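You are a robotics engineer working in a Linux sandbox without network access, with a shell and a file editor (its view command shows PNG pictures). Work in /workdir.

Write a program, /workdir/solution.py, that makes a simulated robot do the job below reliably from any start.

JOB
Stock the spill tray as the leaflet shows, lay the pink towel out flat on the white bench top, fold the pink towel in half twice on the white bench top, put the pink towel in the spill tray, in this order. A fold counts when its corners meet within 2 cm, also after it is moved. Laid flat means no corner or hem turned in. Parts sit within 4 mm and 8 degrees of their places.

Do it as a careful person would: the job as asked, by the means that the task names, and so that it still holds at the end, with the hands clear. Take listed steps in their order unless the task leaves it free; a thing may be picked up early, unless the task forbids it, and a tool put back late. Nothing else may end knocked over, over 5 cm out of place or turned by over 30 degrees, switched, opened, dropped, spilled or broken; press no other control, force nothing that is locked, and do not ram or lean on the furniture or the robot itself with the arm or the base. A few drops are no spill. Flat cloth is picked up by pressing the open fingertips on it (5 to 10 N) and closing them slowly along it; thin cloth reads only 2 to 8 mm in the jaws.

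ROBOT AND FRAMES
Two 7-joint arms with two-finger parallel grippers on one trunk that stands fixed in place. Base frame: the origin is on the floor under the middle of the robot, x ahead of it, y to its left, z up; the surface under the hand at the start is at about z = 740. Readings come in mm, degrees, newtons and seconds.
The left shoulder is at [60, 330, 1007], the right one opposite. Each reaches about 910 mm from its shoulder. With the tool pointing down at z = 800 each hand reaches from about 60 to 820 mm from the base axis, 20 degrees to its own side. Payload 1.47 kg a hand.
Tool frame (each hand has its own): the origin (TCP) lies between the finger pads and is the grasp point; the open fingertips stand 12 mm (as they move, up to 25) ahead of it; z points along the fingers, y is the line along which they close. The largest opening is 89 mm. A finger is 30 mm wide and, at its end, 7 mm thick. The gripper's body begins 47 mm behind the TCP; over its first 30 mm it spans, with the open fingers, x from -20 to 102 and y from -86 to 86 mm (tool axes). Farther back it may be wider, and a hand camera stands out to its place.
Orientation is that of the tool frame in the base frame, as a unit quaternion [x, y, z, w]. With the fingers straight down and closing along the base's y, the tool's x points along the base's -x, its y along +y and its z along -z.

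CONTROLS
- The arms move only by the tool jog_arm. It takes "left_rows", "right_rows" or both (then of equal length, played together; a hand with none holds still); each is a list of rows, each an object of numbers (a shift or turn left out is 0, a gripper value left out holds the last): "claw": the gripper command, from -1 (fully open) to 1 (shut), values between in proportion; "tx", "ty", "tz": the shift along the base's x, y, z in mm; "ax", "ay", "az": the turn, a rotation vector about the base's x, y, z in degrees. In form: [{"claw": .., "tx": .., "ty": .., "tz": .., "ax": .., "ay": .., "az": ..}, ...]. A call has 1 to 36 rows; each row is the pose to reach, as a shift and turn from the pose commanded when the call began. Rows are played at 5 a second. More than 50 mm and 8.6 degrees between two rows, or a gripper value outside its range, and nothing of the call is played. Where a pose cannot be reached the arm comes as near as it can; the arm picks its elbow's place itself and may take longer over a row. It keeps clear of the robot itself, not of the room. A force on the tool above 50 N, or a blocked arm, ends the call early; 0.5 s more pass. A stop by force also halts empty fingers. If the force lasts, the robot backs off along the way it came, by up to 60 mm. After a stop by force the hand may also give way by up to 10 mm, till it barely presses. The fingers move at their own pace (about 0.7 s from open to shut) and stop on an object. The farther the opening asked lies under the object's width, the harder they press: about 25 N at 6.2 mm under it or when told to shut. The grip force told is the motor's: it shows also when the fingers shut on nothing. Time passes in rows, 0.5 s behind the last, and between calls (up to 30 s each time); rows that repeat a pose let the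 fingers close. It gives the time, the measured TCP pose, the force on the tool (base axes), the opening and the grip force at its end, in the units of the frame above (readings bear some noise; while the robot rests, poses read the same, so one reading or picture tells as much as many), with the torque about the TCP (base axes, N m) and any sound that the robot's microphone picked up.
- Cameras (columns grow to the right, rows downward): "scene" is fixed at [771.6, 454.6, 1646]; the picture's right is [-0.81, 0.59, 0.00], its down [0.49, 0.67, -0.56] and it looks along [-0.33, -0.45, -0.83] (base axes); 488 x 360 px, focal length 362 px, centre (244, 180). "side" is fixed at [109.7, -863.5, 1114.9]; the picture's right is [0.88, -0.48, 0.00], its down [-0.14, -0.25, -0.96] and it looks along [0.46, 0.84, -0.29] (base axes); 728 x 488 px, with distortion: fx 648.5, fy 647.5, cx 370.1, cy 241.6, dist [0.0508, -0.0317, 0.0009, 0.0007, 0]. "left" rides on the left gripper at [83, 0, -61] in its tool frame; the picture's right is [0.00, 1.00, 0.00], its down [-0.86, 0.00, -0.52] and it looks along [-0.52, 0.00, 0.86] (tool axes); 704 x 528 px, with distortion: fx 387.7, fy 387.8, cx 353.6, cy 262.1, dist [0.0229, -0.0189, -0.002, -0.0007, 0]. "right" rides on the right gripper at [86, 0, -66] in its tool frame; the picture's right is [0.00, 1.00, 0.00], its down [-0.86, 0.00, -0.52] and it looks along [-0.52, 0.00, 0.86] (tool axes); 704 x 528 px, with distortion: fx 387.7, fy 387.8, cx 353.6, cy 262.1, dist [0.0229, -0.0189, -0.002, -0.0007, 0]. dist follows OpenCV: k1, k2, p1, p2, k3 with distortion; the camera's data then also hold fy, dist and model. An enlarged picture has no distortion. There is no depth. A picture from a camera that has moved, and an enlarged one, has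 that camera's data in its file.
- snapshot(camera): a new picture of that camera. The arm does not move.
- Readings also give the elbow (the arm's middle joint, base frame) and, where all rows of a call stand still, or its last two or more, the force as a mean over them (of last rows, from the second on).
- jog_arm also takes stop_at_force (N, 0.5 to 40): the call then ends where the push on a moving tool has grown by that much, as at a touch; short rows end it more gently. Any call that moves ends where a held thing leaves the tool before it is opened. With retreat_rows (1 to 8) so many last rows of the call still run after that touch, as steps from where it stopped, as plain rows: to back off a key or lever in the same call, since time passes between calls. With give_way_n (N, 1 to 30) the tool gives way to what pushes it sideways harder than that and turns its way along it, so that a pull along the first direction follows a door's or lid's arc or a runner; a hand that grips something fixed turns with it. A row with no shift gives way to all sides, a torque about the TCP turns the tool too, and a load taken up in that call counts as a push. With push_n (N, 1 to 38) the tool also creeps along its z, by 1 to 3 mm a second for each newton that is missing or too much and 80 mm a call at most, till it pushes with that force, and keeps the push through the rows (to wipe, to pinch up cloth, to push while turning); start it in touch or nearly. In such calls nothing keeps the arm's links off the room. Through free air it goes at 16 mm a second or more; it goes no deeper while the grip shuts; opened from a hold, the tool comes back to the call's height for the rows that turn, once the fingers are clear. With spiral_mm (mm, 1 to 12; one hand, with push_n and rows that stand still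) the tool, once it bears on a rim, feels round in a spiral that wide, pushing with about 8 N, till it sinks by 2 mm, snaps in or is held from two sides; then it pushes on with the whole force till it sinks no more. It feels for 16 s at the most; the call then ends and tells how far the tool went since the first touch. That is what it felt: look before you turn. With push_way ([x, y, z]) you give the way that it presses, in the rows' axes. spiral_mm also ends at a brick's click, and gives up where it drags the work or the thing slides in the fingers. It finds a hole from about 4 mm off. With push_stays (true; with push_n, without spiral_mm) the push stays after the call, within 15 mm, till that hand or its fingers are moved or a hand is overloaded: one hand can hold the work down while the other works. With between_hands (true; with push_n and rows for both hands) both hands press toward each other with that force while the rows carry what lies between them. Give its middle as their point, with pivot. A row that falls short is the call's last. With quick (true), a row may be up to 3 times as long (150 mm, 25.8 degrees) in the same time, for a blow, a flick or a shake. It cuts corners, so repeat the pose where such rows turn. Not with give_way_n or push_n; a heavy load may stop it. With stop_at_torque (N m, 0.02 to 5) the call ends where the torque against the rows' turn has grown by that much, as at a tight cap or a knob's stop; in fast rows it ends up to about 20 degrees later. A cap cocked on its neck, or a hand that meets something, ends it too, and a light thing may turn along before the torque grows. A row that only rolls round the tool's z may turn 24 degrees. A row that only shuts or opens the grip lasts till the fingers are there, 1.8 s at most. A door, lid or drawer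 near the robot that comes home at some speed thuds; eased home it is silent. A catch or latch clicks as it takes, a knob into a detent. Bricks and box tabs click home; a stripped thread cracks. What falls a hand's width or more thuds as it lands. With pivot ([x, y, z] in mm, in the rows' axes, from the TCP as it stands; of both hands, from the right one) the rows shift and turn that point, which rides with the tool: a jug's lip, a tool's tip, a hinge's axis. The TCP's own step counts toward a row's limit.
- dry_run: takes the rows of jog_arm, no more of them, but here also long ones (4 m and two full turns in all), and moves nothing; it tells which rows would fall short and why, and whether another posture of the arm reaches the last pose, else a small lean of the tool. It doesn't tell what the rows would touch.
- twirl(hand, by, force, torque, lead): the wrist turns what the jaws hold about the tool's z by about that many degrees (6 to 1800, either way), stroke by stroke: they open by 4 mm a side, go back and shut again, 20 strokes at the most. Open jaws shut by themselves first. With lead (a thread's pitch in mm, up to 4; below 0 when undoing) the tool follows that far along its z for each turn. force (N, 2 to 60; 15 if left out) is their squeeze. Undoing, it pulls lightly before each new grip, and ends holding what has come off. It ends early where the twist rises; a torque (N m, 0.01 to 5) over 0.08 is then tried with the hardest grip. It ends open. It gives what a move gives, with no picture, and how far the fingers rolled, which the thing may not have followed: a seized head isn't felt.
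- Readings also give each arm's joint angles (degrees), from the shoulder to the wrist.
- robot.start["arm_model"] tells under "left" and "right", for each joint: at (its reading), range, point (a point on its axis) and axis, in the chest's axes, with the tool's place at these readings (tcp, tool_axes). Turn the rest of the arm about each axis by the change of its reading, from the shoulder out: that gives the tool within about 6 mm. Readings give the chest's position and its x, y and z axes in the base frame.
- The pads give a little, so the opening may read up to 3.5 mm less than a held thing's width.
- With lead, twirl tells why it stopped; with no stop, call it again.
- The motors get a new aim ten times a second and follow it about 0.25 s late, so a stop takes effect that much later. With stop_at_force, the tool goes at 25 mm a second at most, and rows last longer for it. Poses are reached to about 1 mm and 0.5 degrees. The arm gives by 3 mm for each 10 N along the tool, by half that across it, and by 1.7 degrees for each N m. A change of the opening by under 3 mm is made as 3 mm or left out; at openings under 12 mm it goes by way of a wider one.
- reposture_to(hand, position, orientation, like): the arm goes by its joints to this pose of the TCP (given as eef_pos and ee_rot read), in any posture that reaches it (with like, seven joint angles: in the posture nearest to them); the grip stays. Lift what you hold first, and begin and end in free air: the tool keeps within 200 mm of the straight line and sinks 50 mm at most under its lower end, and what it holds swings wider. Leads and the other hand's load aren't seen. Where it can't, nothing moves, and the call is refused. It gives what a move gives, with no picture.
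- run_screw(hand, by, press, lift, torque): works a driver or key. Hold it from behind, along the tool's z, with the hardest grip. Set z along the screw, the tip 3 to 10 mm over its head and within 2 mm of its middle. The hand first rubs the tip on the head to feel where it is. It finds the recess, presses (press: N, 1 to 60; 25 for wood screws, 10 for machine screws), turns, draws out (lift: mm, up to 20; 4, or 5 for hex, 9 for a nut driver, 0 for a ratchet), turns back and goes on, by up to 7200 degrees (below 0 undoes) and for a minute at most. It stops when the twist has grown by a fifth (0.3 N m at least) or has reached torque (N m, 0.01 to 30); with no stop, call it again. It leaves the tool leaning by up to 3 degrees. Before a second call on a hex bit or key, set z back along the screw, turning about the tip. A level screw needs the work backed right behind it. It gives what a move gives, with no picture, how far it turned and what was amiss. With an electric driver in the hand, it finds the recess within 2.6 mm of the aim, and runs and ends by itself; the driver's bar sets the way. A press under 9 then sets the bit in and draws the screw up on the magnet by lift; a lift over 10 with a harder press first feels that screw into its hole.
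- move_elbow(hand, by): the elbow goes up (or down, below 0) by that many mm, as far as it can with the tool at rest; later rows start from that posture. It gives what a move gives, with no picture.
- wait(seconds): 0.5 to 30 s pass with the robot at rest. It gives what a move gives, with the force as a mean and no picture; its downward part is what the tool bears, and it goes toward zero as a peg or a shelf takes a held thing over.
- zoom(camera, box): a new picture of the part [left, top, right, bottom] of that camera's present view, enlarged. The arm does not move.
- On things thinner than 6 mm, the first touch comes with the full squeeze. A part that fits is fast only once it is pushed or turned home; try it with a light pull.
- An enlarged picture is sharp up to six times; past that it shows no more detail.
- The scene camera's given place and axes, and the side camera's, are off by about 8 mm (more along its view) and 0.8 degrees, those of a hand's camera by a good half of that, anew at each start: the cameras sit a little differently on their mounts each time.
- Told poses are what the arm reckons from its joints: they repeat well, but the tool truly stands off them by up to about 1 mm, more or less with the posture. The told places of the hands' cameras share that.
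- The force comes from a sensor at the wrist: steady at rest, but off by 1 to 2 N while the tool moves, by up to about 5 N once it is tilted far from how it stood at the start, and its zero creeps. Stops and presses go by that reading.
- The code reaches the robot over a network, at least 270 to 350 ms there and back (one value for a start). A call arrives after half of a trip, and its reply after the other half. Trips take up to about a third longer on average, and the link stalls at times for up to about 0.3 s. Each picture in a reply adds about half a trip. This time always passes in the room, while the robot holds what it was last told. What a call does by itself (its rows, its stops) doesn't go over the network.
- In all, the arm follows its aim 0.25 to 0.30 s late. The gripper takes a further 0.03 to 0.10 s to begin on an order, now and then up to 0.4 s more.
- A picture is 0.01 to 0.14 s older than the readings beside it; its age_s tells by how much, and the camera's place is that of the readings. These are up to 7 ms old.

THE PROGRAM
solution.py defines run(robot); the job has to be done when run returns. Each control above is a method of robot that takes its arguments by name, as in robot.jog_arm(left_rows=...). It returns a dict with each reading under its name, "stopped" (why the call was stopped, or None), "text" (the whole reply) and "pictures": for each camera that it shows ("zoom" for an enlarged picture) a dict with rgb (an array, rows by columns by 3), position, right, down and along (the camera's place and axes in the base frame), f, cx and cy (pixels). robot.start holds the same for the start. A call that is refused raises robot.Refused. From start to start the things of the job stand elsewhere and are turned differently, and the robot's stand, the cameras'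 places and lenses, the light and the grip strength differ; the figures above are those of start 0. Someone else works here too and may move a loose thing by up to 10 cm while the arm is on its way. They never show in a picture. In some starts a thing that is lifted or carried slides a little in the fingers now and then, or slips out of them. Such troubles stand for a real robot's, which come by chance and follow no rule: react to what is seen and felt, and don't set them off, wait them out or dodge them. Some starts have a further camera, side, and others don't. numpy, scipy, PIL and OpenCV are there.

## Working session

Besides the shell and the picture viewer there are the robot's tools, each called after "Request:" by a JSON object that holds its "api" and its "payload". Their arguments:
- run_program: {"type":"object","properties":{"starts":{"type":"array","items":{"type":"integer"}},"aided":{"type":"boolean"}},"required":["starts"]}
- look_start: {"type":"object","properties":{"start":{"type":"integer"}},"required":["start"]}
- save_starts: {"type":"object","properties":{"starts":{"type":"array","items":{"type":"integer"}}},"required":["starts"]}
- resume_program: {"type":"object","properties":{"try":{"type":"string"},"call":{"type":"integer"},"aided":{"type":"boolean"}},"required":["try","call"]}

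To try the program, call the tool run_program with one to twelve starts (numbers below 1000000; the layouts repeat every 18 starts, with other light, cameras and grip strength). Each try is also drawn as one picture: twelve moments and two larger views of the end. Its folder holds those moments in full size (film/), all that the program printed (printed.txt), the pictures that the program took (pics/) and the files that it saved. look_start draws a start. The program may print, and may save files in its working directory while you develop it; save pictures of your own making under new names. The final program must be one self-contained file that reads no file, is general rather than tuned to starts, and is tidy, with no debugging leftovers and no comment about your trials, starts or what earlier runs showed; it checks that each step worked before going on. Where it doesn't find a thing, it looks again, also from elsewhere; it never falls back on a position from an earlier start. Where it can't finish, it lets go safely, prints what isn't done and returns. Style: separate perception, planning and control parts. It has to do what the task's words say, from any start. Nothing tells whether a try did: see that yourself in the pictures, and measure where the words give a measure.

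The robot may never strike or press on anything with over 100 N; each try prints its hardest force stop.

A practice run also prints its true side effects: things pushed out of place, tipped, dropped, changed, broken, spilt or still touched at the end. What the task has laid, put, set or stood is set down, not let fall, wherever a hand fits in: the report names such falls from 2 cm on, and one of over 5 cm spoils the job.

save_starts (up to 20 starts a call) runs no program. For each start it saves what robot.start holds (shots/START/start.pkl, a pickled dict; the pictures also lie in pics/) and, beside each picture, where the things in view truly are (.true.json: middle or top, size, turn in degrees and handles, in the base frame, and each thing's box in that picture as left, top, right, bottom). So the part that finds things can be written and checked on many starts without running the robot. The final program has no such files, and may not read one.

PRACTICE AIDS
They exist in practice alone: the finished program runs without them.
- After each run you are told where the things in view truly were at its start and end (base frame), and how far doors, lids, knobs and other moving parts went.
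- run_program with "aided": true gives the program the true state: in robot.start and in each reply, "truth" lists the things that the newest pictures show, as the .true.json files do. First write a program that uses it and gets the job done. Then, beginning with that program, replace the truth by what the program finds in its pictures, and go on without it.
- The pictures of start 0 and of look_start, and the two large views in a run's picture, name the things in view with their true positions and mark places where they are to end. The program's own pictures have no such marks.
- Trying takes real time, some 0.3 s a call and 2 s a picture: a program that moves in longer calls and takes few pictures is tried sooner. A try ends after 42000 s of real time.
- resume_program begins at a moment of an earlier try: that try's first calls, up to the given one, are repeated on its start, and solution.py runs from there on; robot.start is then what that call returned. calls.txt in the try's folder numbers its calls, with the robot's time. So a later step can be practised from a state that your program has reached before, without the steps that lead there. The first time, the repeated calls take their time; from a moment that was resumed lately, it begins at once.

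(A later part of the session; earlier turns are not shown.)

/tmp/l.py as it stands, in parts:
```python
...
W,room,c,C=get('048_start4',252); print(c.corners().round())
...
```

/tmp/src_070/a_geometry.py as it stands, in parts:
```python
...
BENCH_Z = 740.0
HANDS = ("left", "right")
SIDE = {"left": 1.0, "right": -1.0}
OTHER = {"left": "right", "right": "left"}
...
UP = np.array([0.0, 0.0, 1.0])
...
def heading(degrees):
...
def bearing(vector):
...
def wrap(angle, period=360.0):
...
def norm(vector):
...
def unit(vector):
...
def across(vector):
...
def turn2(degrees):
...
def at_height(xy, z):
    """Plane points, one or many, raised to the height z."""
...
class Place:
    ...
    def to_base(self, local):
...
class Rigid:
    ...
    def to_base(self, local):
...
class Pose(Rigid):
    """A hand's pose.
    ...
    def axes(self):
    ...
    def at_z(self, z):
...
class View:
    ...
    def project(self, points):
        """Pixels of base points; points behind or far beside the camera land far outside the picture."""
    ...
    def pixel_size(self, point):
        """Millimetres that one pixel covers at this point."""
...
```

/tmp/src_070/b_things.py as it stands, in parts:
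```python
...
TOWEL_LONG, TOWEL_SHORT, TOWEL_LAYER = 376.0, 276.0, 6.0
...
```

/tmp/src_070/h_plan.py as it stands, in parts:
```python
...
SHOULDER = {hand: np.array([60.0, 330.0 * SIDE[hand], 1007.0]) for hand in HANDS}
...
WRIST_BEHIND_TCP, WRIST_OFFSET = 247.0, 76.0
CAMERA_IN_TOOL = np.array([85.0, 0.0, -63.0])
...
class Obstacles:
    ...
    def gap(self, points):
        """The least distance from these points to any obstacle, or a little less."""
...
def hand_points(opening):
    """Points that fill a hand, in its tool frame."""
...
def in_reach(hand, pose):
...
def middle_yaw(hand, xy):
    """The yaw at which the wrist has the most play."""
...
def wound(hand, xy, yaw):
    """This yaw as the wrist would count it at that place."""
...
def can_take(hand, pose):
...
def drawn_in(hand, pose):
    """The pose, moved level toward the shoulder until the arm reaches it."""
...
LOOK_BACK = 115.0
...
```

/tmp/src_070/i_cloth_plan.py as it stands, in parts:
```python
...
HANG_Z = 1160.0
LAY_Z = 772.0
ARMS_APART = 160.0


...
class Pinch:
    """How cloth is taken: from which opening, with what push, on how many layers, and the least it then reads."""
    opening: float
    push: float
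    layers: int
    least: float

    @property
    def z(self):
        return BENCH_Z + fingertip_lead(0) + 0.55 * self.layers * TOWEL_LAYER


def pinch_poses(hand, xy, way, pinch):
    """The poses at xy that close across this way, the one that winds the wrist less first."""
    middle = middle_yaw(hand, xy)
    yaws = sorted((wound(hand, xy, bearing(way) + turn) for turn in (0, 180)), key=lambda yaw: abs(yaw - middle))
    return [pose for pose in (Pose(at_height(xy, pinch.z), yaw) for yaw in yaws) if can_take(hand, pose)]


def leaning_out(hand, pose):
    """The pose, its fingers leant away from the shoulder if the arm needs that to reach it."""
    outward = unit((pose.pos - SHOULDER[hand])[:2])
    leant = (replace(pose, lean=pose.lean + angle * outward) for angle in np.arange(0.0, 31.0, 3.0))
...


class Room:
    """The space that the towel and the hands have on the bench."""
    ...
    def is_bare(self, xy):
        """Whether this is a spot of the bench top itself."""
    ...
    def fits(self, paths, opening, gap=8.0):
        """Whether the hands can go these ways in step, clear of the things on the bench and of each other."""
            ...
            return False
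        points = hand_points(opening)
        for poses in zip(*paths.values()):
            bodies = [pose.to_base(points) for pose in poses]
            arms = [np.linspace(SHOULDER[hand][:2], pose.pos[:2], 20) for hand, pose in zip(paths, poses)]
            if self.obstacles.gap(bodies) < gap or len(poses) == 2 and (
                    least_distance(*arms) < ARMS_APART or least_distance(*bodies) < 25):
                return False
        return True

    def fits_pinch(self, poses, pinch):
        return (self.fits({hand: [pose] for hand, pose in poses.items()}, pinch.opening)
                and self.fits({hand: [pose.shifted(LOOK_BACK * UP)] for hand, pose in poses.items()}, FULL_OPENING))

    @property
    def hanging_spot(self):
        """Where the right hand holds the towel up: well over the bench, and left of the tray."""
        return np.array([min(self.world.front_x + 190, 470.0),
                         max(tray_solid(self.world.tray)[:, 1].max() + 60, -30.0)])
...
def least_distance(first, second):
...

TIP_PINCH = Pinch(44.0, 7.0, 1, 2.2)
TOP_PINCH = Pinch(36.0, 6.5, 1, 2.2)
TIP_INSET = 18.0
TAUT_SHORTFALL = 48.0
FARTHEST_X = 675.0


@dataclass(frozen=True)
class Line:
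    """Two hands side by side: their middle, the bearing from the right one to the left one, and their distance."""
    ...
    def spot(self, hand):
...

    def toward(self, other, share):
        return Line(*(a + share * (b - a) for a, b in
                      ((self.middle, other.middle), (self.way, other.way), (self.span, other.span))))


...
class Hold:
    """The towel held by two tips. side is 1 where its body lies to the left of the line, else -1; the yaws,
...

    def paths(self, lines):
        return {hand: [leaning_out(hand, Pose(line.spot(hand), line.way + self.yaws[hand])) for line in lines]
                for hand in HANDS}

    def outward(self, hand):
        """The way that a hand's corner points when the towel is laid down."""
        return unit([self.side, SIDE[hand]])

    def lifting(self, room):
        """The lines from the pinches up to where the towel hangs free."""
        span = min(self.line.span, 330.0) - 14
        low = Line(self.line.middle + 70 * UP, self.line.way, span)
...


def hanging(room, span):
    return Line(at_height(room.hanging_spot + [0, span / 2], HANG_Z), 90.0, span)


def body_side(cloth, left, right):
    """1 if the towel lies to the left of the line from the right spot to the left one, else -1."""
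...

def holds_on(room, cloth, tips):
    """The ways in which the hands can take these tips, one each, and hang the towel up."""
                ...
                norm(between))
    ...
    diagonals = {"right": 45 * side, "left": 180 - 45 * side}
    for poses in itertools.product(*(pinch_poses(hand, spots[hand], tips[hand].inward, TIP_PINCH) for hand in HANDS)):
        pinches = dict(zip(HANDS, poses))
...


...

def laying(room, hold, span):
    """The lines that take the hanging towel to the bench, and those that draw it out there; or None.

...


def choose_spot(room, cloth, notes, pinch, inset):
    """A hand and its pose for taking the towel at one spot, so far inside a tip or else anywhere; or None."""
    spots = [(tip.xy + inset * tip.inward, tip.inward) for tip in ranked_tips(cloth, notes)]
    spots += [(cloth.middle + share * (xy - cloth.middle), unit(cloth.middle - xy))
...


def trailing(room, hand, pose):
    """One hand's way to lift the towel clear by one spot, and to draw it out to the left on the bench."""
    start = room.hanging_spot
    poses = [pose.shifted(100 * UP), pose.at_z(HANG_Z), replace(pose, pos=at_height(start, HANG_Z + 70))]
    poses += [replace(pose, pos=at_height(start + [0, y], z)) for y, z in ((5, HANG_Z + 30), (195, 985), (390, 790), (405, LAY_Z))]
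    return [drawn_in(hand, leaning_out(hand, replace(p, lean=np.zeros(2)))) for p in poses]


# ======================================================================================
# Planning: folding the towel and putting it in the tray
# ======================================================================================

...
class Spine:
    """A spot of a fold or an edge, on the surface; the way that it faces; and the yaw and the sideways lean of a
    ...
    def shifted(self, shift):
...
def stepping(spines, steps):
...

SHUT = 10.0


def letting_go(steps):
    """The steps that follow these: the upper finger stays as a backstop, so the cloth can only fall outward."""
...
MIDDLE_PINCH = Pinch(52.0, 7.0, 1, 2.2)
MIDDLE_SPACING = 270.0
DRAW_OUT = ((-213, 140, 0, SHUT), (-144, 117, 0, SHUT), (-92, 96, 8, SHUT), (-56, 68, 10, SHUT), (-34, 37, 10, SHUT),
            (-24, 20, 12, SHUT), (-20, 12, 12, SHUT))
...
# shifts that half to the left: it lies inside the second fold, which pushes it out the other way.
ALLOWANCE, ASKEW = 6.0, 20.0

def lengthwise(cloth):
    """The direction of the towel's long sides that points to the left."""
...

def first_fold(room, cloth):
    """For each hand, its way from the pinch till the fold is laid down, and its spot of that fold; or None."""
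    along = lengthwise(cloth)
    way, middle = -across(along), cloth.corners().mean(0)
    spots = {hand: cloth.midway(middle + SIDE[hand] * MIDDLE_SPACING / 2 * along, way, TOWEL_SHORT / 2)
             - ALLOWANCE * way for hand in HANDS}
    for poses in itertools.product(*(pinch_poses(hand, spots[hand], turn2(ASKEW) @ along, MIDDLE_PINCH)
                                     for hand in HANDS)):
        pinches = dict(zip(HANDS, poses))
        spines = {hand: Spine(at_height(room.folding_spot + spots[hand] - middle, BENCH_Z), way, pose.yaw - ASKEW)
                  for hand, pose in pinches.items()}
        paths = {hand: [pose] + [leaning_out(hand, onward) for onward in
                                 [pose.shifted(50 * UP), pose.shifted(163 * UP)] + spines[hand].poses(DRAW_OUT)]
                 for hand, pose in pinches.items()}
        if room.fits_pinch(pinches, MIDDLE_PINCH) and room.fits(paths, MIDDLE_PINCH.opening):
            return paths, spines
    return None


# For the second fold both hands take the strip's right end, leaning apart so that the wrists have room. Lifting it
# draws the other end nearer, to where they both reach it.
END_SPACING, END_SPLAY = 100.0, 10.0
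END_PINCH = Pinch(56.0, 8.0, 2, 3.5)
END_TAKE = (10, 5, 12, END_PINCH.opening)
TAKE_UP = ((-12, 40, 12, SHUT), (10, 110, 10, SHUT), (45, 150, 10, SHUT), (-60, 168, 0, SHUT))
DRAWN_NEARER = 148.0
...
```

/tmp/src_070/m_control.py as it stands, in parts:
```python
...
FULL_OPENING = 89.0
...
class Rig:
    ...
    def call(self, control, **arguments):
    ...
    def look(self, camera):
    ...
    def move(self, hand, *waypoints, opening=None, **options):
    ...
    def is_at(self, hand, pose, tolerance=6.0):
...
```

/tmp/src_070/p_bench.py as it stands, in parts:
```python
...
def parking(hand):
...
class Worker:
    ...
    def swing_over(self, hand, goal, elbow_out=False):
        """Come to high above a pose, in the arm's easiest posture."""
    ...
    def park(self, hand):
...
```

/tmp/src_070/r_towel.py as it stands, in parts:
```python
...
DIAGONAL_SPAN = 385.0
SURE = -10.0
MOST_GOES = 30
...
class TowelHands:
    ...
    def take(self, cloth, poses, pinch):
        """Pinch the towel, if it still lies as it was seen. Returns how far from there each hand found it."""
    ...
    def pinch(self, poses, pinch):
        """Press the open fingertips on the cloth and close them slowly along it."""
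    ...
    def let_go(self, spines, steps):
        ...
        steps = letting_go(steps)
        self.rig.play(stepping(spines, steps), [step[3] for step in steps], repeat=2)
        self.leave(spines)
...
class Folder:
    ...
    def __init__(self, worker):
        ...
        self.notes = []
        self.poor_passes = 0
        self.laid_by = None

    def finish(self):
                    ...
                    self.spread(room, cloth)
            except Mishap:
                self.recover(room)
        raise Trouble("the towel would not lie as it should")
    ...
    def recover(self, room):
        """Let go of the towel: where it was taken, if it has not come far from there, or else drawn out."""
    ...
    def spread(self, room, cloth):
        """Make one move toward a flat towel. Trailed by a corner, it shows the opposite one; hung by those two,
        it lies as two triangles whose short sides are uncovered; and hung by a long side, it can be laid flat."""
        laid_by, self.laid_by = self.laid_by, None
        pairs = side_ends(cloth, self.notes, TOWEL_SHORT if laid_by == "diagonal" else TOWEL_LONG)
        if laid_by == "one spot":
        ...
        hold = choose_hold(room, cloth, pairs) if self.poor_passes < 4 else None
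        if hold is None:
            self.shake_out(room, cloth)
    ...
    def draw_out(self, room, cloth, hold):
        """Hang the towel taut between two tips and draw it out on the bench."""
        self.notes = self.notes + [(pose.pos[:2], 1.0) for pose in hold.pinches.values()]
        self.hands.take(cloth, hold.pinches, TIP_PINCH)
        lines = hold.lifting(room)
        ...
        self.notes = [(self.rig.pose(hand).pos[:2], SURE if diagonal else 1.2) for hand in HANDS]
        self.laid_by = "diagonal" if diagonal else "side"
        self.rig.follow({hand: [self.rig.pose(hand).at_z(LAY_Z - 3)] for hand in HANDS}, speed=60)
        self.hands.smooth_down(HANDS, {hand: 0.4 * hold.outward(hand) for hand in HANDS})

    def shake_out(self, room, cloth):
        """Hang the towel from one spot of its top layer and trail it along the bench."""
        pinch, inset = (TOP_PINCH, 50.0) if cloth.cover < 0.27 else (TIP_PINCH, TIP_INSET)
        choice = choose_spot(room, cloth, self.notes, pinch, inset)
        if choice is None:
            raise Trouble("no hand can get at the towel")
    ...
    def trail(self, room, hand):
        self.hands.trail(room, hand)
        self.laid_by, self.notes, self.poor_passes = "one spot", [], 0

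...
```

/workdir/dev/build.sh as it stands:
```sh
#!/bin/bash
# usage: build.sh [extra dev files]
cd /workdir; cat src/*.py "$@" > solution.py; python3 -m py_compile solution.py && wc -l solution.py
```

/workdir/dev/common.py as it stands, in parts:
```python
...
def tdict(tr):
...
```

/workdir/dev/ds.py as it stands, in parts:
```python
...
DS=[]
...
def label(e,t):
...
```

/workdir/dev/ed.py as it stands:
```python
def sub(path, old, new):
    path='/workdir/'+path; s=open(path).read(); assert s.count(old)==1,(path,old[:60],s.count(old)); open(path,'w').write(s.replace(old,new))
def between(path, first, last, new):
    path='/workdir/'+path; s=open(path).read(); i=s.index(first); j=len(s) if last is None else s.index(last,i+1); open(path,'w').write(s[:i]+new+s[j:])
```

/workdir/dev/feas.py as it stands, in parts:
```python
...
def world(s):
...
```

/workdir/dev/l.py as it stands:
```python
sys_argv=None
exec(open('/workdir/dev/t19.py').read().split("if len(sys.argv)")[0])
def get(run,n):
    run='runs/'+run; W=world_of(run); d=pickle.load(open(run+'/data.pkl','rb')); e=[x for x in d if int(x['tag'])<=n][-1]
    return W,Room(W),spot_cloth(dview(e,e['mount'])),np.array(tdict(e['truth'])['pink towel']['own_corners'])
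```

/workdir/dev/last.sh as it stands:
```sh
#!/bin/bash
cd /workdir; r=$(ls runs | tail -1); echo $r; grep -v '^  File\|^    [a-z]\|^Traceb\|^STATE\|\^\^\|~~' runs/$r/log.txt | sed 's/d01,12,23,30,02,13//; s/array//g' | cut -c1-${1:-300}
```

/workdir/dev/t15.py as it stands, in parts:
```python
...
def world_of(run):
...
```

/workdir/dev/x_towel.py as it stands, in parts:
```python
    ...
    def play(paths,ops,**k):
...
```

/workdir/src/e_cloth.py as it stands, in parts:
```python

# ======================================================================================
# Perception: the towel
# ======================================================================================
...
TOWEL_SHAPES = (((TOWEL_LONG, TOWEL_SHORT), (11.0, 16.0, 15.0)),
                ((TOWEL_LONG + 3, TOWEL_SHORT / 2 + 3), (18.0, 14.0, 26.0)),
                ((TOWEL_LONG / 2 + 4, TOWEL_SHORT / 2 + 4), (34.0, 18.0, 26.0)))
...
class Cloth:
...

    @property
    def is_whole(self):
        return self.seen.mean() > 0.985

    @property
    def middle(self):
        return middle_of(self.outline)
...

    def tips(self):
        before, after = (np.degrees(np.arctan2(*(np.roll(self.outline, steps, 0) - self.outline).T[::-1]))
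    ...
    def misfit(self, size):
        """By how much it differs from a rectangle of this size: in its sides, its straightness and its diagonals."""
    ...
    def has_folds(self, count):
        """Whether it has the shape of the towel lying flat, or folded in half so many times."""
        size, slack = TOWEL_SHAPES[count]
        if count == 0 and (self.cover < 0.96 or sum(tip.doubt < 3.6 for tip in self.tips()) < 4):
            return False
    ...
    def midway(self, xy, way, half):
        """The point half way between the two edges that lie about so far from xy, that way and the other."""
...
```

```bash
cd /workdir && cat > /tmp/e.py <<'E'
exec(open('/workdir/dev/ed.py').read())
p='src/i_cloth_plan.py'
sub(p,'ARMS_APART = 160.0','ARMS_APART, WRISTS_APART = 110.0, 185.0')
between(p,'def pinch_poses(','def leaning_out(','''def pinch_poses(hand, xy, way, pinch, lean=0.0):
    """The poses at xy that close across this way and lean along it, the one that winds the wrist less first."""
    middle = middle_yaw(hand, xy)
    yaws = sorted((wound(hand, xy, bearing(way) + turn) for turn in (0, 180)), key=lambda yaw: abs(yaw - middle))
    pos = at_height(xy - 0.3 * lean * way, pinch.z)
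    return [pose for pose in (Pose(pos, yaw, lean * way) for yaw in yaws) if can_take(hand, pose)]


def hovering(pose):
    """Where a hand checks the towel's place before it comes down to this pose."""
    return pose.shifted(at_height(-1.5 * pose.lean, LOOK_BACK))


''')
between(p,'        points = hand_points(opening)\n','    @property\n    def hanging_spot','''        points = hand_points(opening)
        for poses in zip(*paths.values()):
            if self.obstacles.gap([pose.to_base(points) for pose in poses]) < gap:
                return False
            grippers = [pose.to_base(points[points[:, 2] > -90]) for pose in poses]
            wrists = [pose.to_base([0, 0, -WRIST_BEHIND_TCP])[:2] for pose in poses]
            arms = [np.linspace(SHOULDER[hand][:2], wrist, 20) for hand, wrist in zip(paths, wrists)]
            if len(poses) == 2 and (least_distance(*grippers) < 25 or norm(wrists[0] - wrists[1]) < WRISTS_APART
                                    or least_distance(*arms) < ARMS_APART):
                return False
        return True

    def fits_pinch(self, poses, pinch):
        return (self.fits({hand: [pose] for hand, pose in poses.items()}, pinch.opening)
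                and self.fits({hand: [hovering(pose)] for hand, pose in poses.items()}, FULL_OPENING))

''')
between(p,'    def paths(self, lines):','    def outward(','''    def paths(self, lines):
        return {hand: [leaning_out(hand, Pose(line.spot(hand), line.way + self.yaws[hand], line.splay(hand)))
                       for line in lines] for hand in HANDS}

''')
sub(p,'''    def toward(self, other, share):
        return Line(''','''    def splay(self, hand):
        """How a hand leans to keep the wrists apart."""
        return -SIDE[hand] * max(WRISTS_APART + 25 - self.span, 0.0) / 8.4 * heading(self.way)

    def toward(self, other, share):
        return Line(''')
between(p,'        span = min(self.line.span, 330.0) - 14','def hanging(','''        span = float(np.clip(self.line.span - 14, 150.0, 316.0))
        low = Line(self.line.middle + 70 * UP, self.line.way, span)
        high = Line(low.middle + 170 * UP, low.way, max(span, 190.0))
        return [low] + [high.toward(hanging(room, high.span), share) for share in np.linspace(0, 1, 7)]


''')
between(p,'    for poses in itertools.product(*(pinch_poses(hand, spots[hand], tips[hand].inward, TIP_PINCH)','def laying(','''    for lean in (0.0, 10.0, 18.0):
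        for poses in itertools.product(*(pinch_poses(hand, spots[hand], tips[hand].inward, TIP_PINCH, lean)
                                         for hand in HANDS)):
            pinches = dict(zip(HANDS, poses))
            hold = Hold(pinches, line, side, {
                hand: pose.yaw - line.way + wrap(line.way + diagonals[hand] - bearing(tips[hand].inward))
                for hand, pose in pinches.items()})
            if (room.fits_pinch(pinches, TIP_PINCH)
                    and room.fits(hold.paths(hold.lifting(room) + [hanging(room, 420.0)]), SHUT)
                    and all(laying(room, hold, span) for span in (230.0, 340.0, 450.0))):
                yield hold


def ranked_tips(cloth, notes):
    """The towel's tips, likeliest corner first. Each note is a spot and the doubt that it adds to a tip there."""
    tips = [replace(tip, doubt=max(tip.doubt + sum(more for spot, more in notes if norm(tip.xy - spot) < 50), -3.5))
            for tip in cloth.tips()]
    return sorted(tips, key=lambda tip: tip.doubt)


def pair_chances(cloth, first, second):
    """How likely two tips are the ends of a long side, of a short side and of a diagonal.
    How far apart they are tells the more, the more open the towel lies."""
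    distance = norm(first.xy - second.xy)
    lengths, spreads = np.array([368.0, 273.0, 452.0]), np.array([9.0, 7.0, 16.0])
    straight = np.interp(cloth.cover, [0.3, 0.6, 0.9], [0.1, 0.6, 0.9])
    densities = (straight * np.exp(-0.5 * ((distance - lengths) / spreads) ** 2) / (2.5 * spreads)
                 + (1 - straight) * 2 * distance / lengths ** 2 * (distance < lengths + spreads))
    corners = 1 / ((1 + np.exp(first.doubt)) * (1 + np.exp(second.doubt)))
    weights = corners * densities / 3
    return weights / (weights.sum() + (1 - corners) * np.interp(distance, [380, 420], [1 / 380, 1 / 3000]))


def overhang(cloth, first, second):
    """How much of the towel lies on the lesser side of the line through two tips."""
    offsets = (cloth.outline - first.xy) @ across(unit(second.xy - first.xy))
    return min(offsets.max(), -offsets.min())


def choose_hold(room, cloth, notes):
    """The two-handed hold that promises most, or None. A side promises less if other cloth may lie across it,
    or if it cannot be laid down with a wipe over the bench's edge."""
    tips = [tip for tip in ranked_tips(cloth, notes) if room.is_bare(tip.xy + TIP_INSET * tip.inward)]
    options = []
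    for left, right in itertools.permutations(tips, 2):
        between = left.xy - right.xy
        if norm(between) > 95 and unit(between)[1] > -0.5:
            sides = np.array([1.0, 0.95] if body_side(cloth, left.xy, right.xy) > 0 else [0.8, 0.5])
            sides *= np.interp(overhang(cloth, left, right), [30, 70], [1.0, 0.6])
            options.append((pair_chances(cloth, left, right) @ [*sides, 0.5], {"left": left, "right": right}))
    for promise, pair in sorted(options, key=lambda option: -option[0]):
        for hold in holds_on(room, cloth, pair) if promise > LEAST_PROMISE else ():
            return hold
    return None


''')
sub(p,'FARTHEST_X = 675.0\n','FARTHEST_X = 675.0\nLEAST_PROMISE = 0.33\n')
sub(p,'''SHUT = 10.0


def letting_go''','def letting_go')
sub(p,'LAY_Z = 772.0\n','LAY_Z = 772.0\nSHUT = 10.0\n')
between(p,'def trailing(','# ======================================================================================\n# Planning: folding','''def trailing(room, hand, pose):
    """One hand's way to lift the towel clear by one spot, wipe its tail over the bench's edge,
    and draw it out to the left."""
    (x, y), before = room.hanging_spot, room.world.front_x - 30
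    stops = [(x, y, HANG_Z + 70), (before, y, HANG_Z + 70), (before, y, HANG_Z - 20), (x - 70, y, HANG_Z - 20),
             (x, y + 70, HANG_Z - 45), (x + 10, y + 230, 985), (x, y + 420, 790), (x, y + 435, LAY_Z)]
    poses = [pose.shifted(100 * UP), pose.at_z(HANG_Z)] + [replace(pose, pos=np.array(stop)) for stop in stops]
    return [drawn_in(hand, leaning_out(hand, replace(p, lean=np.zeros(2)))) for p in poses]


''')
sub(p,'ALLOWANCE, ASKEW = 6.0, 20.0','ALLOWANCE, ASKEW = 6.0, 9.0')
between(p,'def first_fold(','# For the second fold both','''def first_fold(room, cloth):
    """For each hand, its way from the pinch till the fold is laid down, and its spot of that fold; or None."""
    middle, ahead = cloth.corners().mean(0), heading(0.0)
    for along in (lengthwise(cloth), -lengthwise(cloth)):
        way = -across(along)
        spots = {hand: cloth.midway(middle + SIDE[hand] * MIDDLE_SPACING / 2 * along, way, TOWEL_SHORT / 2)
                 - ALLOWANCE * way for hand in HANDS}
        lifted = Line(at_height((spots["left"] + spots["right"]) / 2, MIDDLE_PINCH.z + 163), 90 + bearing(way),
                      MIDDLE_SPACING)
        square = Line(at_height(room.folding_spot + DRAW_OUT[0][0] * ahead, lifted.middle[2]), 90.0, MIDDLE_SPACING)
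        laid = replace(square, middle=at_height(room.folding_spot, BENCH_Z))
        for poses in itertools.product(*(pinch_poses(hand, spots[hand], turn2(ASKEW) @ along, MIDDLE_PINCH)
                                         for hand in HANDS)):
            pinches, paths, spines = dict(zip(HANDS, poses)), {}, {}
            for hand, pose in pinches.items():
                spines[hand] = Spine(laid.spot(hand), ahead, pose.yaw - ASKEW - bearing(way))
                swing = [Pose(lifted.toward(square, share).spot(hand), pose.yaw + share * (spines[hand].yaw - pose.yaw))
                         for share in np.linspace(0, 1, 6)]
                paths[hand] = [pose] + [leaning_out(hand, onward) for onward in swing + spines[hand].poses(DRAW_OUT)]
            if room.fits_pinch(pinches, MIDDLE_PINCH) and room.fits(paths, MIDDLE_PINCH.opening):
                return paths, spines
    return None


''')
p='src/e_cloth.py'
sub(p,'tip.doubt < 3.6','tip.doubt < 0.5')
p='src/r_towel.py'
sub(p,'SURE = -10.0','SURE = -4.0')
sub(p,'[pose.shifted(LOOK_BACK * UP)]','[hovering(pose)]')
sub(p,'''        self.rig.play(stepping(spines, steps), [step[3] for step in steps], repeat=2)''','''        self.rig.play({hand: [leaning_out(hand, pose) for pose in spine.poses(steps)] for hand, spine in spines.items()},
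                      [step[3] for step in steps], repeat=2)''')
sub(p,'''        self.poor_passes = 0
        self.laid_by = None
''','''        self.poor_passes = 0
''')
sub(p,'''            except Mishap:
                self.recover(room)''','''            except (Mishap, self.rig.robot.Refused):
                self.recover(room)''')
between(p,'        """Make one move toward a flat towel.','        if hold is None:','''        """Make one move toward a flat towel. Trailed by a corner, it shows the opposite one; hung by those two,
        it lies as two triangles; and hung by one side, it can be laid flat."""
        hold = choose_hold(room, cloth, self.notes) if self.poor_passes < 4 and not cloth.is_doubled else None
''')
sub(p,'''        self.laid_by = "diagonal" if diagonal else "side"\n''','')
sub(p,'if cloth.cover < 0.27 else','if cloth.is_doubled else')
sub(p,'self.laid_by, self.notes, self.poor_passes = "one spot", [], 0','self.notes, self.poor_passes = [], 0')
p='src/e_cloth.py'
sub(p,'''    def tips(self):''','''    @property
    def is_doubled(self):
        """Whether it lies roughly as if folded, so that what looks like one corner is two or four."""
        return any(np.all(np.less(self.misfit(size), (50, 26, 60))) for size, _ in TOWEL_SHAPES[1:])

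    def tips(self):''')
E
python /tmp/e.py && cat > dev/dec.py <<'E'
"""offline: the spreading decision on the labelled set"""
exec(open('/workdir/dev/ds.py').read())
def one(i):
    e=DS[i]; c=e['cloth']; room=Room(world_of(e['run'])); C=e['C']; t0=time.time()
    wh=lambda p:'%d@%d'%(np.linalg.norm(C[:,:2]-p[:2],axis=1).argmin(),np.linalg.norm(C[:,:2]-p[:2],axis=1).min())
    s='%s %s c%.2f'%(e['name'],e['how'],c.cover)
    if c.cover>0.93: s+=' dbt%.1f open%.2f'%(np.sort([t.doubt for t in c.tips()]+[9])[3],tdict(e['truth'])['pink towel']['lies_open'])
    if c.has_folds(0): return s+' FLAT %s'%(first_fold(room,c) is not None)
    if c.is_doubled: return s+' DOUBLED'
    h=choose_hold(room,c,[])
    return s+(' %s s%d w%d l%d'%(' '.join(wh(p.pos) for p in h.pinches.values()),h.side,h.line.way,norm(h.pinches['left'].lean)) if h else ' -')+(' %.0fs'%(time.time()-t0) if time.time()-t0>3 else '')
from multiprocessing import Pool
print(' | '.join(Pool(2).map(one,range(len(DS)))))
E
dev/build.sh dev/x_spy.py dev/x_towel.py dev/x_all.py; time python dev/dec.py
```

```text
2655 solution.py
12:184 start c0.34 - | 12:202 trail c0.48 1@14 0@20 s1 w109 l0 | 12:222 trail c0.34 - | 12:244 s240 c0.58 3@83 0@139 s1 w86 l0 | 12:271 s366 c0.40 2@11 1@14 s-1 w132 l0 | 12:291 trail c0.25 - | 12:311 trail c0.19 - | 12:331 trail c0.31 - | 12:351 trail c0.36 - | 12:371 trail c0.38 - | 12:400 s370 c0.53 0@19 1@16 s-1 w54 l0 | 12:418 trail c0.54 - | 12:438 trail c0.40 - | 12:458 trail c0.35 - | 12:478 trail c0.37 0@19 2@19 s1 w90 l0 | 13:175 start c0.39 3@21 0@79 s1 w125 l0 | 13:193 trail c0.41 3@17 1@12 s-1 w86 l0 | 13:228 s442 c0.58 2@18 1@8 s1 w33 l0 | 13:249 s249 c1.01 dbt-2.6 open1.00 FLAT True | 13:271 s340 c1.02 dbt-1.1 open1.00 FLAT True | 13:306 trail c0.42 0@15 2@32 s1 w101 l0 | 13:340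 s433 c0.56 3@19 2@38 s1 w63 l0 | 13:358 trail c0.43 - | 13:376 trail c0.40 - | 13:394 trail c0.40 - | 13:414 trail c0.37 2@14 3@2 s-1 w81 l0 | 13:437 s349 c0.93 2@19 3@16 s-1 w88 l0 | 13:458 s332 c1.01 dbt-1.2 open1.00 FLAT True | 14:189 start c0.33 - | 14:209 trail c0.39 2@12 0@18 s1 w86 l0 | 14:244 s442 c0.60 2@18 3@20 s1 w117 l0 | 14:264 s222 c0.70 - | 14:282 trail c0.43 2@12 0@14 s-1 w98 l0 | 14:317 s442 c0.59 3@19 0@14 s1 w33 l0 | 14:337 s237 c1.00 dbt-2.5 open1.00 FLAT False | 14:355 trail c0.51 2@17 0@15 s1 w99 l0 | 14:390 s442 c0.63 3@20 0@16 s1 w37 l0 | 14:410 s241 c1.01 dbt-2.2 open1.00 FLAT False | 14:431 s247 c0.79 3@19 0@19 s1 w83 l0 | 14:466 s442 c0.60 3@19 0@8 s1 w40 l0 | 14:486 s244 c1.01 dbt-2.5 open1.00 FLAT False | 14:504 trail c0.48 1@14 0@16 s-1 w84 l0 | 14:522 trail c0.53 - | 15:218 start c0.29 - | 15:238 trail c0.37 1@98 0@15 s1 w48 l10 | 15:270 s415 c0.45 2@9 0@16 s-1 w90 l0 | 15:288 trail c0.37 2@11 0@16 s1 w96 l0 | 15:323 s442 c0.63 3@19 0@17 s1 w36 l0 | 15:343 s238 c1.02 dbt-2.6 open1.00 FLAT False | 15:364 s246 c0.81 2@16 1@15 s-1 w88 l0 | 15:394 s397 c0.58 2@20 3@20 s1 w127 l0 | 15:415 s254 c0.81 3@17 0@58 s1 w87 l0 | 15:433 trail c0.39 2@7 0@17 s1 w98 l0 | 15:468 s442 c0.48 - | 15:486 trail c0.42 2@17 0@15 s1 w86 l0 | 15:521 s442 c0.62 2@15 0@17 s-1 w89 l0 | 15:539 trail c0.58 - | 15:565 s360 c0.41 3@20 1@18 s1 w62 l0 | 16:209 start c0.37 - | 16:229 trail c0.28 - | 16:252 s351 c0.94 dbt-0.2 open0.90 1@20 0@19 s1 w78 l0 | 16:274 s337 c1.03 dbt-2.1 open1.00 FLAT True | 16:309 trail c0.44 0@7 1@15 s-1 w79 l0 | 16:333 s341 c0.46 - | 16:351 trail c0.48 - | 16:371 trail c0.48 1@15 0@14 s-1 w104 l0 | 16:393 s339 c0.94 dbt-0.1 open0.93 2@19 3@19 s1 w82 l0 | 16:415 s338 c1.03 dbt-2.4 open1.00 FLAT True | 17:203 start c0.31 - | 17:217 trail c0.37 - |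 17:237 trail c0.38 1@13 0@12 s1 w69 l18 | 17:255 trail c0.39 0@16 1@19 s1 w106 l0 | 17:275 trail c0.40 - | 17:295 trail c0.52 3@13 1@13 s1 w72 l18 | 17:318 s333 c0.55 0@20 1@19 s1 w87 l0 | 17:336 trail c0.28 1@17 0@20 s1 w107 l0 | 17:356 trail c0.38 1@12 2@12 s1 w28 l18 | 17:374 trail c0.53 3@18 0@41 s1 w11 l0 | 17:394 trail c0.45 0@18 3@27 s-1 w91 l0 | 17:429 s360 c0.68 0@20 1@17 s1 w134 l0 | 17:450 s331 c1.01 dbt-1.4 open0.99 FLAT True | 18:216 start c0.34 1@13 2@9 s1 w6 l18 | 18:246 s332 c1.01 dbt-2.1 open1.00 FLAT True | 18:287 s341 c0.49 DOUBLED | 18:312 s349 c0.49 DOUBLED | 18:330 trail c0.37 3@13 2@14 s-1 w82 l0 | 18:358 s340 c0.54 0@2 2@12 s-1 w90 l0 | 18:381 s352 c0.62 0@7 2@12 s-1 w89 l0 | 18:399 trail c0.45 2@19 0@14 s-1 w86 l0 | 18:434 s442 c0.59 3@21 0@7 s1 w37 l0 | 18:454 s241 c1.01 dbt-2.4 open1.00 FLAT False | 18:472 trail c0.47 2@16 0@14 s1 w100 l0 | 18:507 s442 c0.49 3@22 0@12 s1 w46 l0 | 18:527 s232 c0.99 dbt-2.1 open0.98 3@18 0@20 s1 w89 l0 | 18:545 trail c0.45 2@12 0@16 s1 w95 l0 | 19:202 start c0.35 - | 19:220 trail c0.51 3@17 1@13 s1 w96 l0 | 19:249 s333 c1.01 dbt-2.1 open0.99 FLAT True | 20:213 start c0.31 - | 20:231 trail c0.37 - | 20:251 trail c0.51 DOUBLED | 20:269 trail c0.39 - | 20:300 s381 c0.50 - | 20:318 trail c0.46 - | 20:336 trail c0.44 1@57 0@121 s-1 w68 l0 | 20:356 trail c0.47 0@25 2@16 s1 w105 l0 | 20:374 trail c0.45 2@19 3@18 s1 w82 l0 | 20:409 s442 c0.59 3@20 0@13 s1 w40 l0 | 20:427 trail c0.47 1@19 0@5 s1 w57 l0 | 20:462 s442 c0.59 3@19 0@7 s1 w39 l0 | 20:482 s243 c1.01 dbt-2.3 open1.00 FLAT True | 21:163 start c0.35 3@20 1@17 s1 w106 l0 | 21:207 s448 c0.59 2@18 1@11 s1 w36 l0 | 21:225 trail c0.70 3@21 1@14 s-1 w86 l0 | 21:260 s442 c0.58 2@19 1@10 s1 w39 l0 | 21:280 s242 c1.00 dbt-2.6 open0.99 FLAT True | 21:302 s338 c1.01 dbt-1.1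 open1.00 FLAT True | 21:339 trail c0.32 - | 21:359 trail c0.38 0@19 1@16 s1 w52 l0 | 21:379 trail c0.40 0@16 3@76 s1 w23 l10 | 21:404 trail c0.37 - | 21:430 s378 c0.66 - | 21:448 trail c0.48 1@21 2@19 s1 w119 l0 | 21:466 trail c0.46 1@20 0@16 s1 w78 l0 | 21:501 s442 c0.51 1@19 0@11 s1 w60 l0 | 23:177 start c0.30 - | 23:195 trail c0.57 2@13 3@17 s-1 w74 l0 | 23:230 s442 c0.46 3@20 0@14 s1 w46 l0 | 23:250 s228 c0.93 3@16 0@19 s1 w87 l0 | 23:271 s239 c0.67 0@19 1@16 s1 w6 l0 | 23:302 s388 c0.61 0@19 1@16 s1 w45 l0 | 23:320 trail c0.45 - | 23:338 trail c0.36 1@14 2@45 s-1 w72 l0 | 23:358 trail c0.37 - | 23:378 trail c0.46 2@24 3@20 s1 w69 l0 | 23:402 s361 c0.65 3@20 0@16 s1 w23 l0 | 23:425 s352 c0.78 1@17 0@17 s-1 w68 l0 | 23:447 s342 c0.96 dbt1.6 open0.93 3@19 0@14 s1 w0 l0 | 23:468 s334 c1.02 dbt-2.3 open1.00 FLAT True | 8:200 start c0.37 3@19 1@18 s1 w107 l0 | 8:232 s336 c1.01 dbt-1.9 open1.00 FLAT True
real	0m9.618s
user	0m12.498s
sys	0m1.785s
```

```bash
cd /workdir && cat > /tmp/t.py <<'E'
exec(open('/workdir/dev/ds.py').read())
def why(room,paths,opening):
    for h,p in paths.items():
        for i,q in enumerate(p):
            if not can_take(h,q): return '%s%d:%s'%(h[0],i,'yaw' if in_reach(h,q) else 'reach')
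    points=hand_points(opening)
    for i,poses in enumerate(zip(*paths.values())):
        if room.obstacles.gap([pose.to_base(points) for pose in poses])<8: return 'obst%d'%i
        g=[pose.to_base(points[points[:,2]>-90]) for pose in poses]; w=[pose.to_base([0,0,-247])[:2] for pose in poses]; a=[np.linspace(SHOULDER[h][:2],x,20) for h,x in zip(paths,w)]
        if least_distance(*g)<25: return 'grip%d=%d'%(i,least_distance(*g))
        if norm(w[0]-w[1])<WRISTS_APART: return 'wrist%d=%d'%(i,norm(w[0]-w[1]))
        if least_distance(*a)<ARMS_APART: return 'arms%d=%d'%(i,least_distance(*a))
def fits(self,paths,opening,gap=8):
    r=why(self,paths,opening)
    if r: LOG.append(r)
    return not r
Room.fits=fits
for e in DS:
    c=e['cloth']; room=Room(world_of(e['run'])); LOG=[]
    if e['how']=='start':
        T={label(e,t):t for t in c.tips()}
        if 1 not in T or 2 not in T: print(e['name'],'no tips',T.keys()); continue
        h=list(holds_on(room,c,{'left':T[1],'right':T[2]}))
        print(e['name'],T[1].xy.round(),T[2].xy.round(),'%.1f %.1f'%(T[1].doubt,T[2].doubt),round(bearing(T[1].inward)),round(bearing(T[2].inward)),pair_chances(c,T[1],T[2]).round(2).tolist(),len(h),LOG[-4:])
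    if e['name'] in ('14:337','15:343','18:454'): first_fold(room,c); print(e['name'],c.middle,LOG)
E
python /tmp/t.py
```

```text
12:184 no tips dict_keys([-1, 1])
13:175 [ 523. -106.] [ 373. -131.] -0.5 -0.3 144 80 [0.08, 0.15, 0.06] 0 ['wrist0=181', 'wrist0=181', 'l0:reach', 'l0:reach']
14:189 [465.   1.] [321.  16.] -1.6 -1.5 114 62 [0.18, 0.33, 0.12] 0 ['grip0=2', 'grip0=11', 'grip0=17']
14:337 [505.65 114.89] ['arms0=90', 'arms0=90', 'arms0=90', 'arms0=90']
15:218 no tips dict_keys([-1, 1])
15:343 [511.82  92.24] ['arms0=97', 'arms0=97', 'arms0=97', 'arms0=97']
16:209 [398. -49.] [260. -56.] -1.1 -0.3 124 87 [0.1, 0.18, 0.07] 0 ['grip0=4', 'grip0=7', 'grip0=13']
17:203 [455. -54.] [285. -70.] -1.1 -2.3 136 56 [0.2, 0.36, 0.13] 0 ['grip0=24', 'obst0', 'obst0']
18:216 [548. -13.] [384. -36.] -1.2 -2.9 138 68 [0.2, 0.37, 0.13] 1 ['grip0=23', 'grip0=19']
18:454 [499.59  97.84] ['arms0=102', 'arms0=102', 'arms0=102', 'arms0=102']
19:202 [ 485. -128.] [ 333. -147.] -0.2 -3.6 112 61 [0.14, 0.25, 0.09] 0 ['obst0', 'obst0', 'obst0']
20:213 [ 462. -102.] [292. -48.] 0.0 -0.3 123 46 [0.08, 0.15, 0.05] 0 ['obst0', 'obst0', 'obst0']
21:163 [ 412. -142.] [ 255. -132.] -1.8 -0.3 118 73 [0.13, 0.24, 0.09] 0 ['grip0=18', 'wrist0=178', 'grip0=15']
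23:177 [558. -48.] [395. -83.] -1.1 -3.7 144 70 [0.21, 0.38, 0.14] 0 ['grip0=22', 'grip0=19', 'l0:reach']
8:200 [ 546. -126.] [ 379. -136.] -0.6 -3.6 131 64 [0.17, 0.31, 0.11] 0 ['grip0=22', 'l0:reach']
```

```bash
cd /workdir && cat > /tmp/e.py <<'E'
exec(open('/workdir/dev/ed.py').read())
p='src/i_cloth_plan.py'
sub(p,'ARMS_APART, WRISTS_APART = 110.0, 185.0','ARMS_APART, WRISTS_APART = 85.0, 180.0')
sub(p,'least_distance(*grippers) < 25','least_distance(*grippers) < 14')
sub(p,'''    """How cloth is taken: from which opening, with what push, on how many layers, and the least it then reads."""''',
'''    """How cloth is taken: from which opening, with what push, on how many layers, the least it then reads,
    and how far inside a tip."""''')
sub(p,'''    least: float
''','''    least: float
    inset: float = 0.0
''')
sub(p,'''TIP_PINCH = Pinch(44.0, 7.0, 1, 2.2)
TOP_PINCH = Pinch(36.0, 6.5, 1, 2.2)
TIP_INSET = 18.0
''','''# The first takes all that lies at a tip; the second takes only the top layer of a folded towel.
TIP_PINCH = Pinch(44.0, 7.0, 1, 2.2, 18.0)
TOP_PINCH = Pinch(36.0, 6.0, 2, 2.2, 50.0)
''')
s=open(p).read(); a=s.index('def holds_on'); b=s.index('def ranked_tips')
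s=s[:a]+s[a:b].replace('TIP_PINCH','pinch').replace('TIP_INSET','pinch.inset').replace('cloth, tips):','cloth, tips, pinch):')+s[b:]
open(p,'w').write(s)
sub(p,'def choose_hold(room, cloth, notes):','def choose_hold(room, cloth, notes, pinch):')
sub(p,'tip.xy + TIP_INSET * tip.inward','tip.xy + pinch.inset * tip.inward')
sub(p,'holds_on(room, cloth, pair)','holds_on(room, cloth, pair, pinch)')
sub(p,'notes, pinch, inset):','notes, pinch):')
sub(p,'so far inside a tip or else anywhere','at a tip or else anywhere')
sub(p,'tip.xy + inset * tip.inward','tip.xy + pinch.inset * tip.inward')
p='src/r_towel.py'
between(p,'        hold = choose_hold(','        """Hang the towel taut','''        pinch = TOP_PINCH if cloth.is_doubled else TIP_PINCH
        hold = choose_hold(room, cloth, self.notes, pinch) if self.poor_passes < 4 else None
        if hold is None:
            self.shake_out(room, cloth, pinch)
        else:
            self.poor_passes += 1.0 if cloth.cover < 0.85 else 0.5
            self.draw_out(room, cloth, hold, pinch)

    def draw_out(self, room, cloth, hold, pinch):
''')
sub(p,'self.hands.take(cloth, hold.pinches, TIP_PINCH)','self.hands.take(cloth, hold.pinches, pinch)')
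sub(p,'def shake_out(self, room, cloth):','def shake_out(self, room, cloth, pinch):')
between(p,'        pinch, inset = ','        if choice is None','        choice = choose_spot(room, cloth, self.notes, pinch)\n')
E
python /tmp/e.py; grep -n "TIP_INSET" src/*.py; cat >> dev/x_towel.py <<'E'
def closeup(w,hand,point,outward,elev,dist=230,half=55):
    rig=w.rig; point=np.array(point,float)
    eye=point+dist*at_height(outward*np.cos(np.radians(elev)),np.sin(np.radians(elev)))
    lean=max(90-elev-35,0); p=Pose(eye,wound(hand,eye,bearing(-outward)),-lean*outward); p=replace(p,pos=eye-p.axes@CAMERA_IN_TOOL)
    if not can_take(hand,p) or not Room(w.world).fits({hand:[p]},89): print('  cannot view',hand,elev,p.pos.round(),round(p.yaw)); return
    w.park(OTHER[hand])
    if abs(rig.pose(hand).yaw-p.yaw)>100 or rig.is_at(hand,parking(hand)): w.swing_over(hand,p)
    rig.move(hand,p,opening=89); v=rig.look(hand); px=v.project(point); r=max(half/v.pixel_size(point),44)
    rig.call('zoom',camera=hand,box=[int(b) for b in (px[0]-r*4/3,px[1]-r,px[0]+r*4/3,px[1]+r)])
E
dev/res.sh 048_start10 "f.folds=0
f.fold_once(Room(w.world),f.hands.observe(0))
c=f.hands.observe(1); cs=sorted(c.side_facing(np.array([-1.,0]))[:2],key=lambda p:p[1])
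for hand,p in zip(('right','left'),cs):
    for el in (80,50,30): closeup(w,hand,at_height(p,746),unit([-1,SIDE[hand]]),el)
f.fold_again(Room(w.world),c); c=f.hands.observe(2); p=max(c.corners(),key=lambda p:p[1]-p[0])
for el in (80,50,30): closeup(w,'left',at_height(p,752),unit([-1,1]),el)"
```

```text
2711 solution.py
```

Request:
{"api": "resume_program", "payload": {"try": "048_start10", "call": 335, "aided": true}}

```text
start 10: the program ran to its end; ended at 879 s after 48 calls; force stops 0; side effects: none; picture: runs/071_start10/film.png
truly, at the start (base frame, mm): spill tray middle [552.0, -402.0, 756.0], turned 26.0 degrees; disinfectant bottle middle [763.0, 202.0, 796.0], turned -31.0 degrees; absorbent shaker middle [660.0, 171.0, 785.0], turned 12.0 degrees; glove pack middle [433.0, 369.0, 782.0], turned -27.0 degrees; waste bag roll middle [824.0, 286.0, 787.0], turned -118.0 degrees; wipe pack middle [688.0, 39.0, 777.0], turned -21.0 degrees; pink towel middle [449.0, -66.0, 760.0], its own corners [[476.0, -41.0, 743.0], [507.0, -177.0, 743.0], [361.0, -170.0, 743.0], [433.0, -14.0, 794.0]], 32% lying open; white bench top top [678.0, -130.0, 740.0], turned -90.0 degrees; spill tray top [566.0, -433.0, 744.0], turned 26.0 degrees
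truly, at the end (base frame, mm): spill tray middle [552.0, -402.0, 756.0], turned 26.0 degrees; disinfectant bottle middle [423.0, -354.0, 800.0], turned -64.0 degrees; absorbent shaker middle [472.0, -332.0, 789.0], turned -24.0 degrees; glove pack middle [517.0, -309.0, 786.0], turned -154.0 degrees; waste bag roll middle [554.0, -291.0, 791.0], turned -152.0 degrees; wipe pack middle [596.0, -272.0, 781.0], turned -65.0 degrees; pink towel middle [422.0, 141.0, 753.0], its own corners [[358.0, 224.0, 743.0], [348.0, 220.0, 766.0], [353.0, 234.0, 761.0], [352.0, 227.0, 748.0]], 27% lying open; white bench top top [678.0, -130.0, 740.0], turned -90.0 degrees; spill tray top [566.0, -433.0, 744.0], turned 26.0 degrees
```

```bash
cd /workdir && dev/last.sh | grep -v "AIM\|has_folds\|let_go\|held"; cat dev/show.py
```

```text
071_start10
  [2 t761] observe f0 cover 1.02 mid [506 133] ang 0 sides [375 273 377 276] mis [3 9 1] dbt 0.0 | open 1.00 top 747 z[2, 4, 0, 0]  [373, 275, 376, 274, 463, 464]
  [10] take {'left': '3@140', 'right': '2@142'} {'l': ([1, 0], 4.8), 'r': ([1, -2], 6.0)}
  [19 t815] observe f1 cover 0.50 mid [435 186] ang 2 sides [375 128 370 138] mis [13 11  8] dbt 0.2 | open 0.50 top 756  REL [[-1, 7], [6, 3]]
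  cannot view right 80 [414.  29. 910.] 45
  cannot view right 50 [341. -44. 867.] 45
  cannot view right 30 [315. -71. 840.] 45
  [38] take {'left': '2@126', 'right': '2@20'} {'l': ([-3, -1], 10.8), 'r': ([1, -1], 8.0)}
  [48 t878] observe f2 cover 0.25 mid [423 143] ang 2 sides [190 137 180 130] mis [12  8  4] dbt 2.1 | open 0.27 top 772  REL [[3, 6], [10, 5], [-4, 10]] z[0, 5, 18, 23] max 14
  cannot view left 80 [387. 202. 916.] 315
  cannot view left 50 [314. 275. 873.] 315
  cannot view left 30 [287. 302. 846.] 315
DONE 48 open 0.27 top 772 z[0, 23, 18, 5]  [10, 14, 7, 6, 11, 8]
REAL 258 {'jog_arm': 231, 'snapshot': 11, 'reposture_to': 12, 'zoom': 2} 14 pics
"""show.py cols scale run:tag,tag ..."""
import sys;sys.path.insert(0,'/workdir/dev')
from montage import *
ims=[]
for a in sys.argv[3:]:
    run,tags=a.split(':'); d=pickle.load(open(f'/workdir/runs/{run}/data.pkl','rb')); es=[]
    for t in tags.split(','):
        if '-' in t: lo,hi=map(int,t.split('-')); es+=[x for x in d if lo<=int(x['tag'])<=hi]
        else: es+=[x for x in d if int(x['tag'])>=int(t)][:1]
    for e in es:
        im=e['pic']['rgb'][...,::-1].copy(); cv2.putText(im,f"{run[-7:]} {e['tag']} {e['cam']}",(5,25),0,0.8,(0,0,255),2); ims.append(im)
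cv2.imwrite('/workdir/view/a.png',mont(ims,int(sys.argv[1]),float(sys.argv[2])))
```

```bash
cd /workdir && dev/res.sh 048_start10 "f.folds=0
f.fold_once(Room(w.world),f.hands.observe(0))
c=f.hands.observe(1); cs=sorted(c.side_facing(np.array([-1.,0]))[:2],key=lambda p:p[1])
for hand,p in zip(('right','left'),cs):
    for el in (80,50,35): closeup(w,OTHER[hand],at_height(p,746),unit([-1,SIDE[hand]]),el)
f.fold_again(Room(w.world),c); c=f.hands.observe(2); p=max(c.corners(),key=lambda p:p[1]-p[0])
for el in (80,50,35): closeup(w,'right',at_height(p,752),unit([-1,1]),el)
f.put_in_tray(Room(w.world),c); c=f.hands.observe(2); p=corners(spy).mean(0)
for el in (80,60): closeup(w,'right',p,unit(p[:2]-c.middle),el,300)"
```

```text
2713 solution.py
```

Request:
{"api": "resume_program", "payload": {"try": "048_start10", "call": 335, "aided": true}}

```text
start 10: the program ran to its end; ended at 972 s after 84 calls; force stops 0; side effects: none; picture: runs/072_start10/film.png
truly, at the start (base frame, mm): spill tray middle [552.0, -402.0, 756.0], turned 26.0 degrees; disinfectant bottle middle [763.0, 202.0, 796.0], turned -31.0 degrees; absorbent shaker middle [660.0, 171.0, 785.0], turned 12.0 degrees; glove pack middle [433.0, 369.0, 782.0], turned -27.0 degrees; waste bag roll middle [824.0, 286.0, 787.0], turned -118.0 degrees; wipe pack middle [688.0, 39.0, 777.0], turned -21.0 degrees; pink towel middle [449.0, -66.0, 760.0], its own corners [[476.0, -41.0, 743.0], [507.0, -177.0, 743.0], [361.0, -170.0, 743.0], [433.0, -14.0, 794.0]], 32% lying open; white bench top top [678.0, -130.0, 740.0], turned -90.0 degrees; spill tray top [566.0, -433.0, 744.0], turned 26.0 degrees
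truly, at the end (base frame, mm): spill tray middle [552.0, -402.0, 756.0], turned 26.0 degrees; disinfectant bottle middle [423.0, -354.0, 800.0], turned -64.0 degrees; absorbent shaker middle [472.0, -332.0, 789.0], turned -24.0 degrees; glove pack middle [517.0, -309.0, 786.0], turned -154.0 degrees; waste bag roll middle [554.0, -291.0, 791.0], turned -152.0 degrees; wipe pack middle [596.0, -272.0, 781.0], turned -65.0 degrees; pink towel middle [569.0, -430.0, 756.0], its own corners [[614.0, -336.0, 747.0], [614.0, -332.0, 766.0], [635.0, -329.0, 762.0], [617.0, -326.0, 752.0]], 28% lying open; white bench top top [678.0, -130.0, 740.0], turned -90.0 degrees; spill tray top [566.0, -433.0, 744.0], turned 26.0 degrees; leaflet middle [870.0, -298.0, 873.0], turned -95.0 degrees
```

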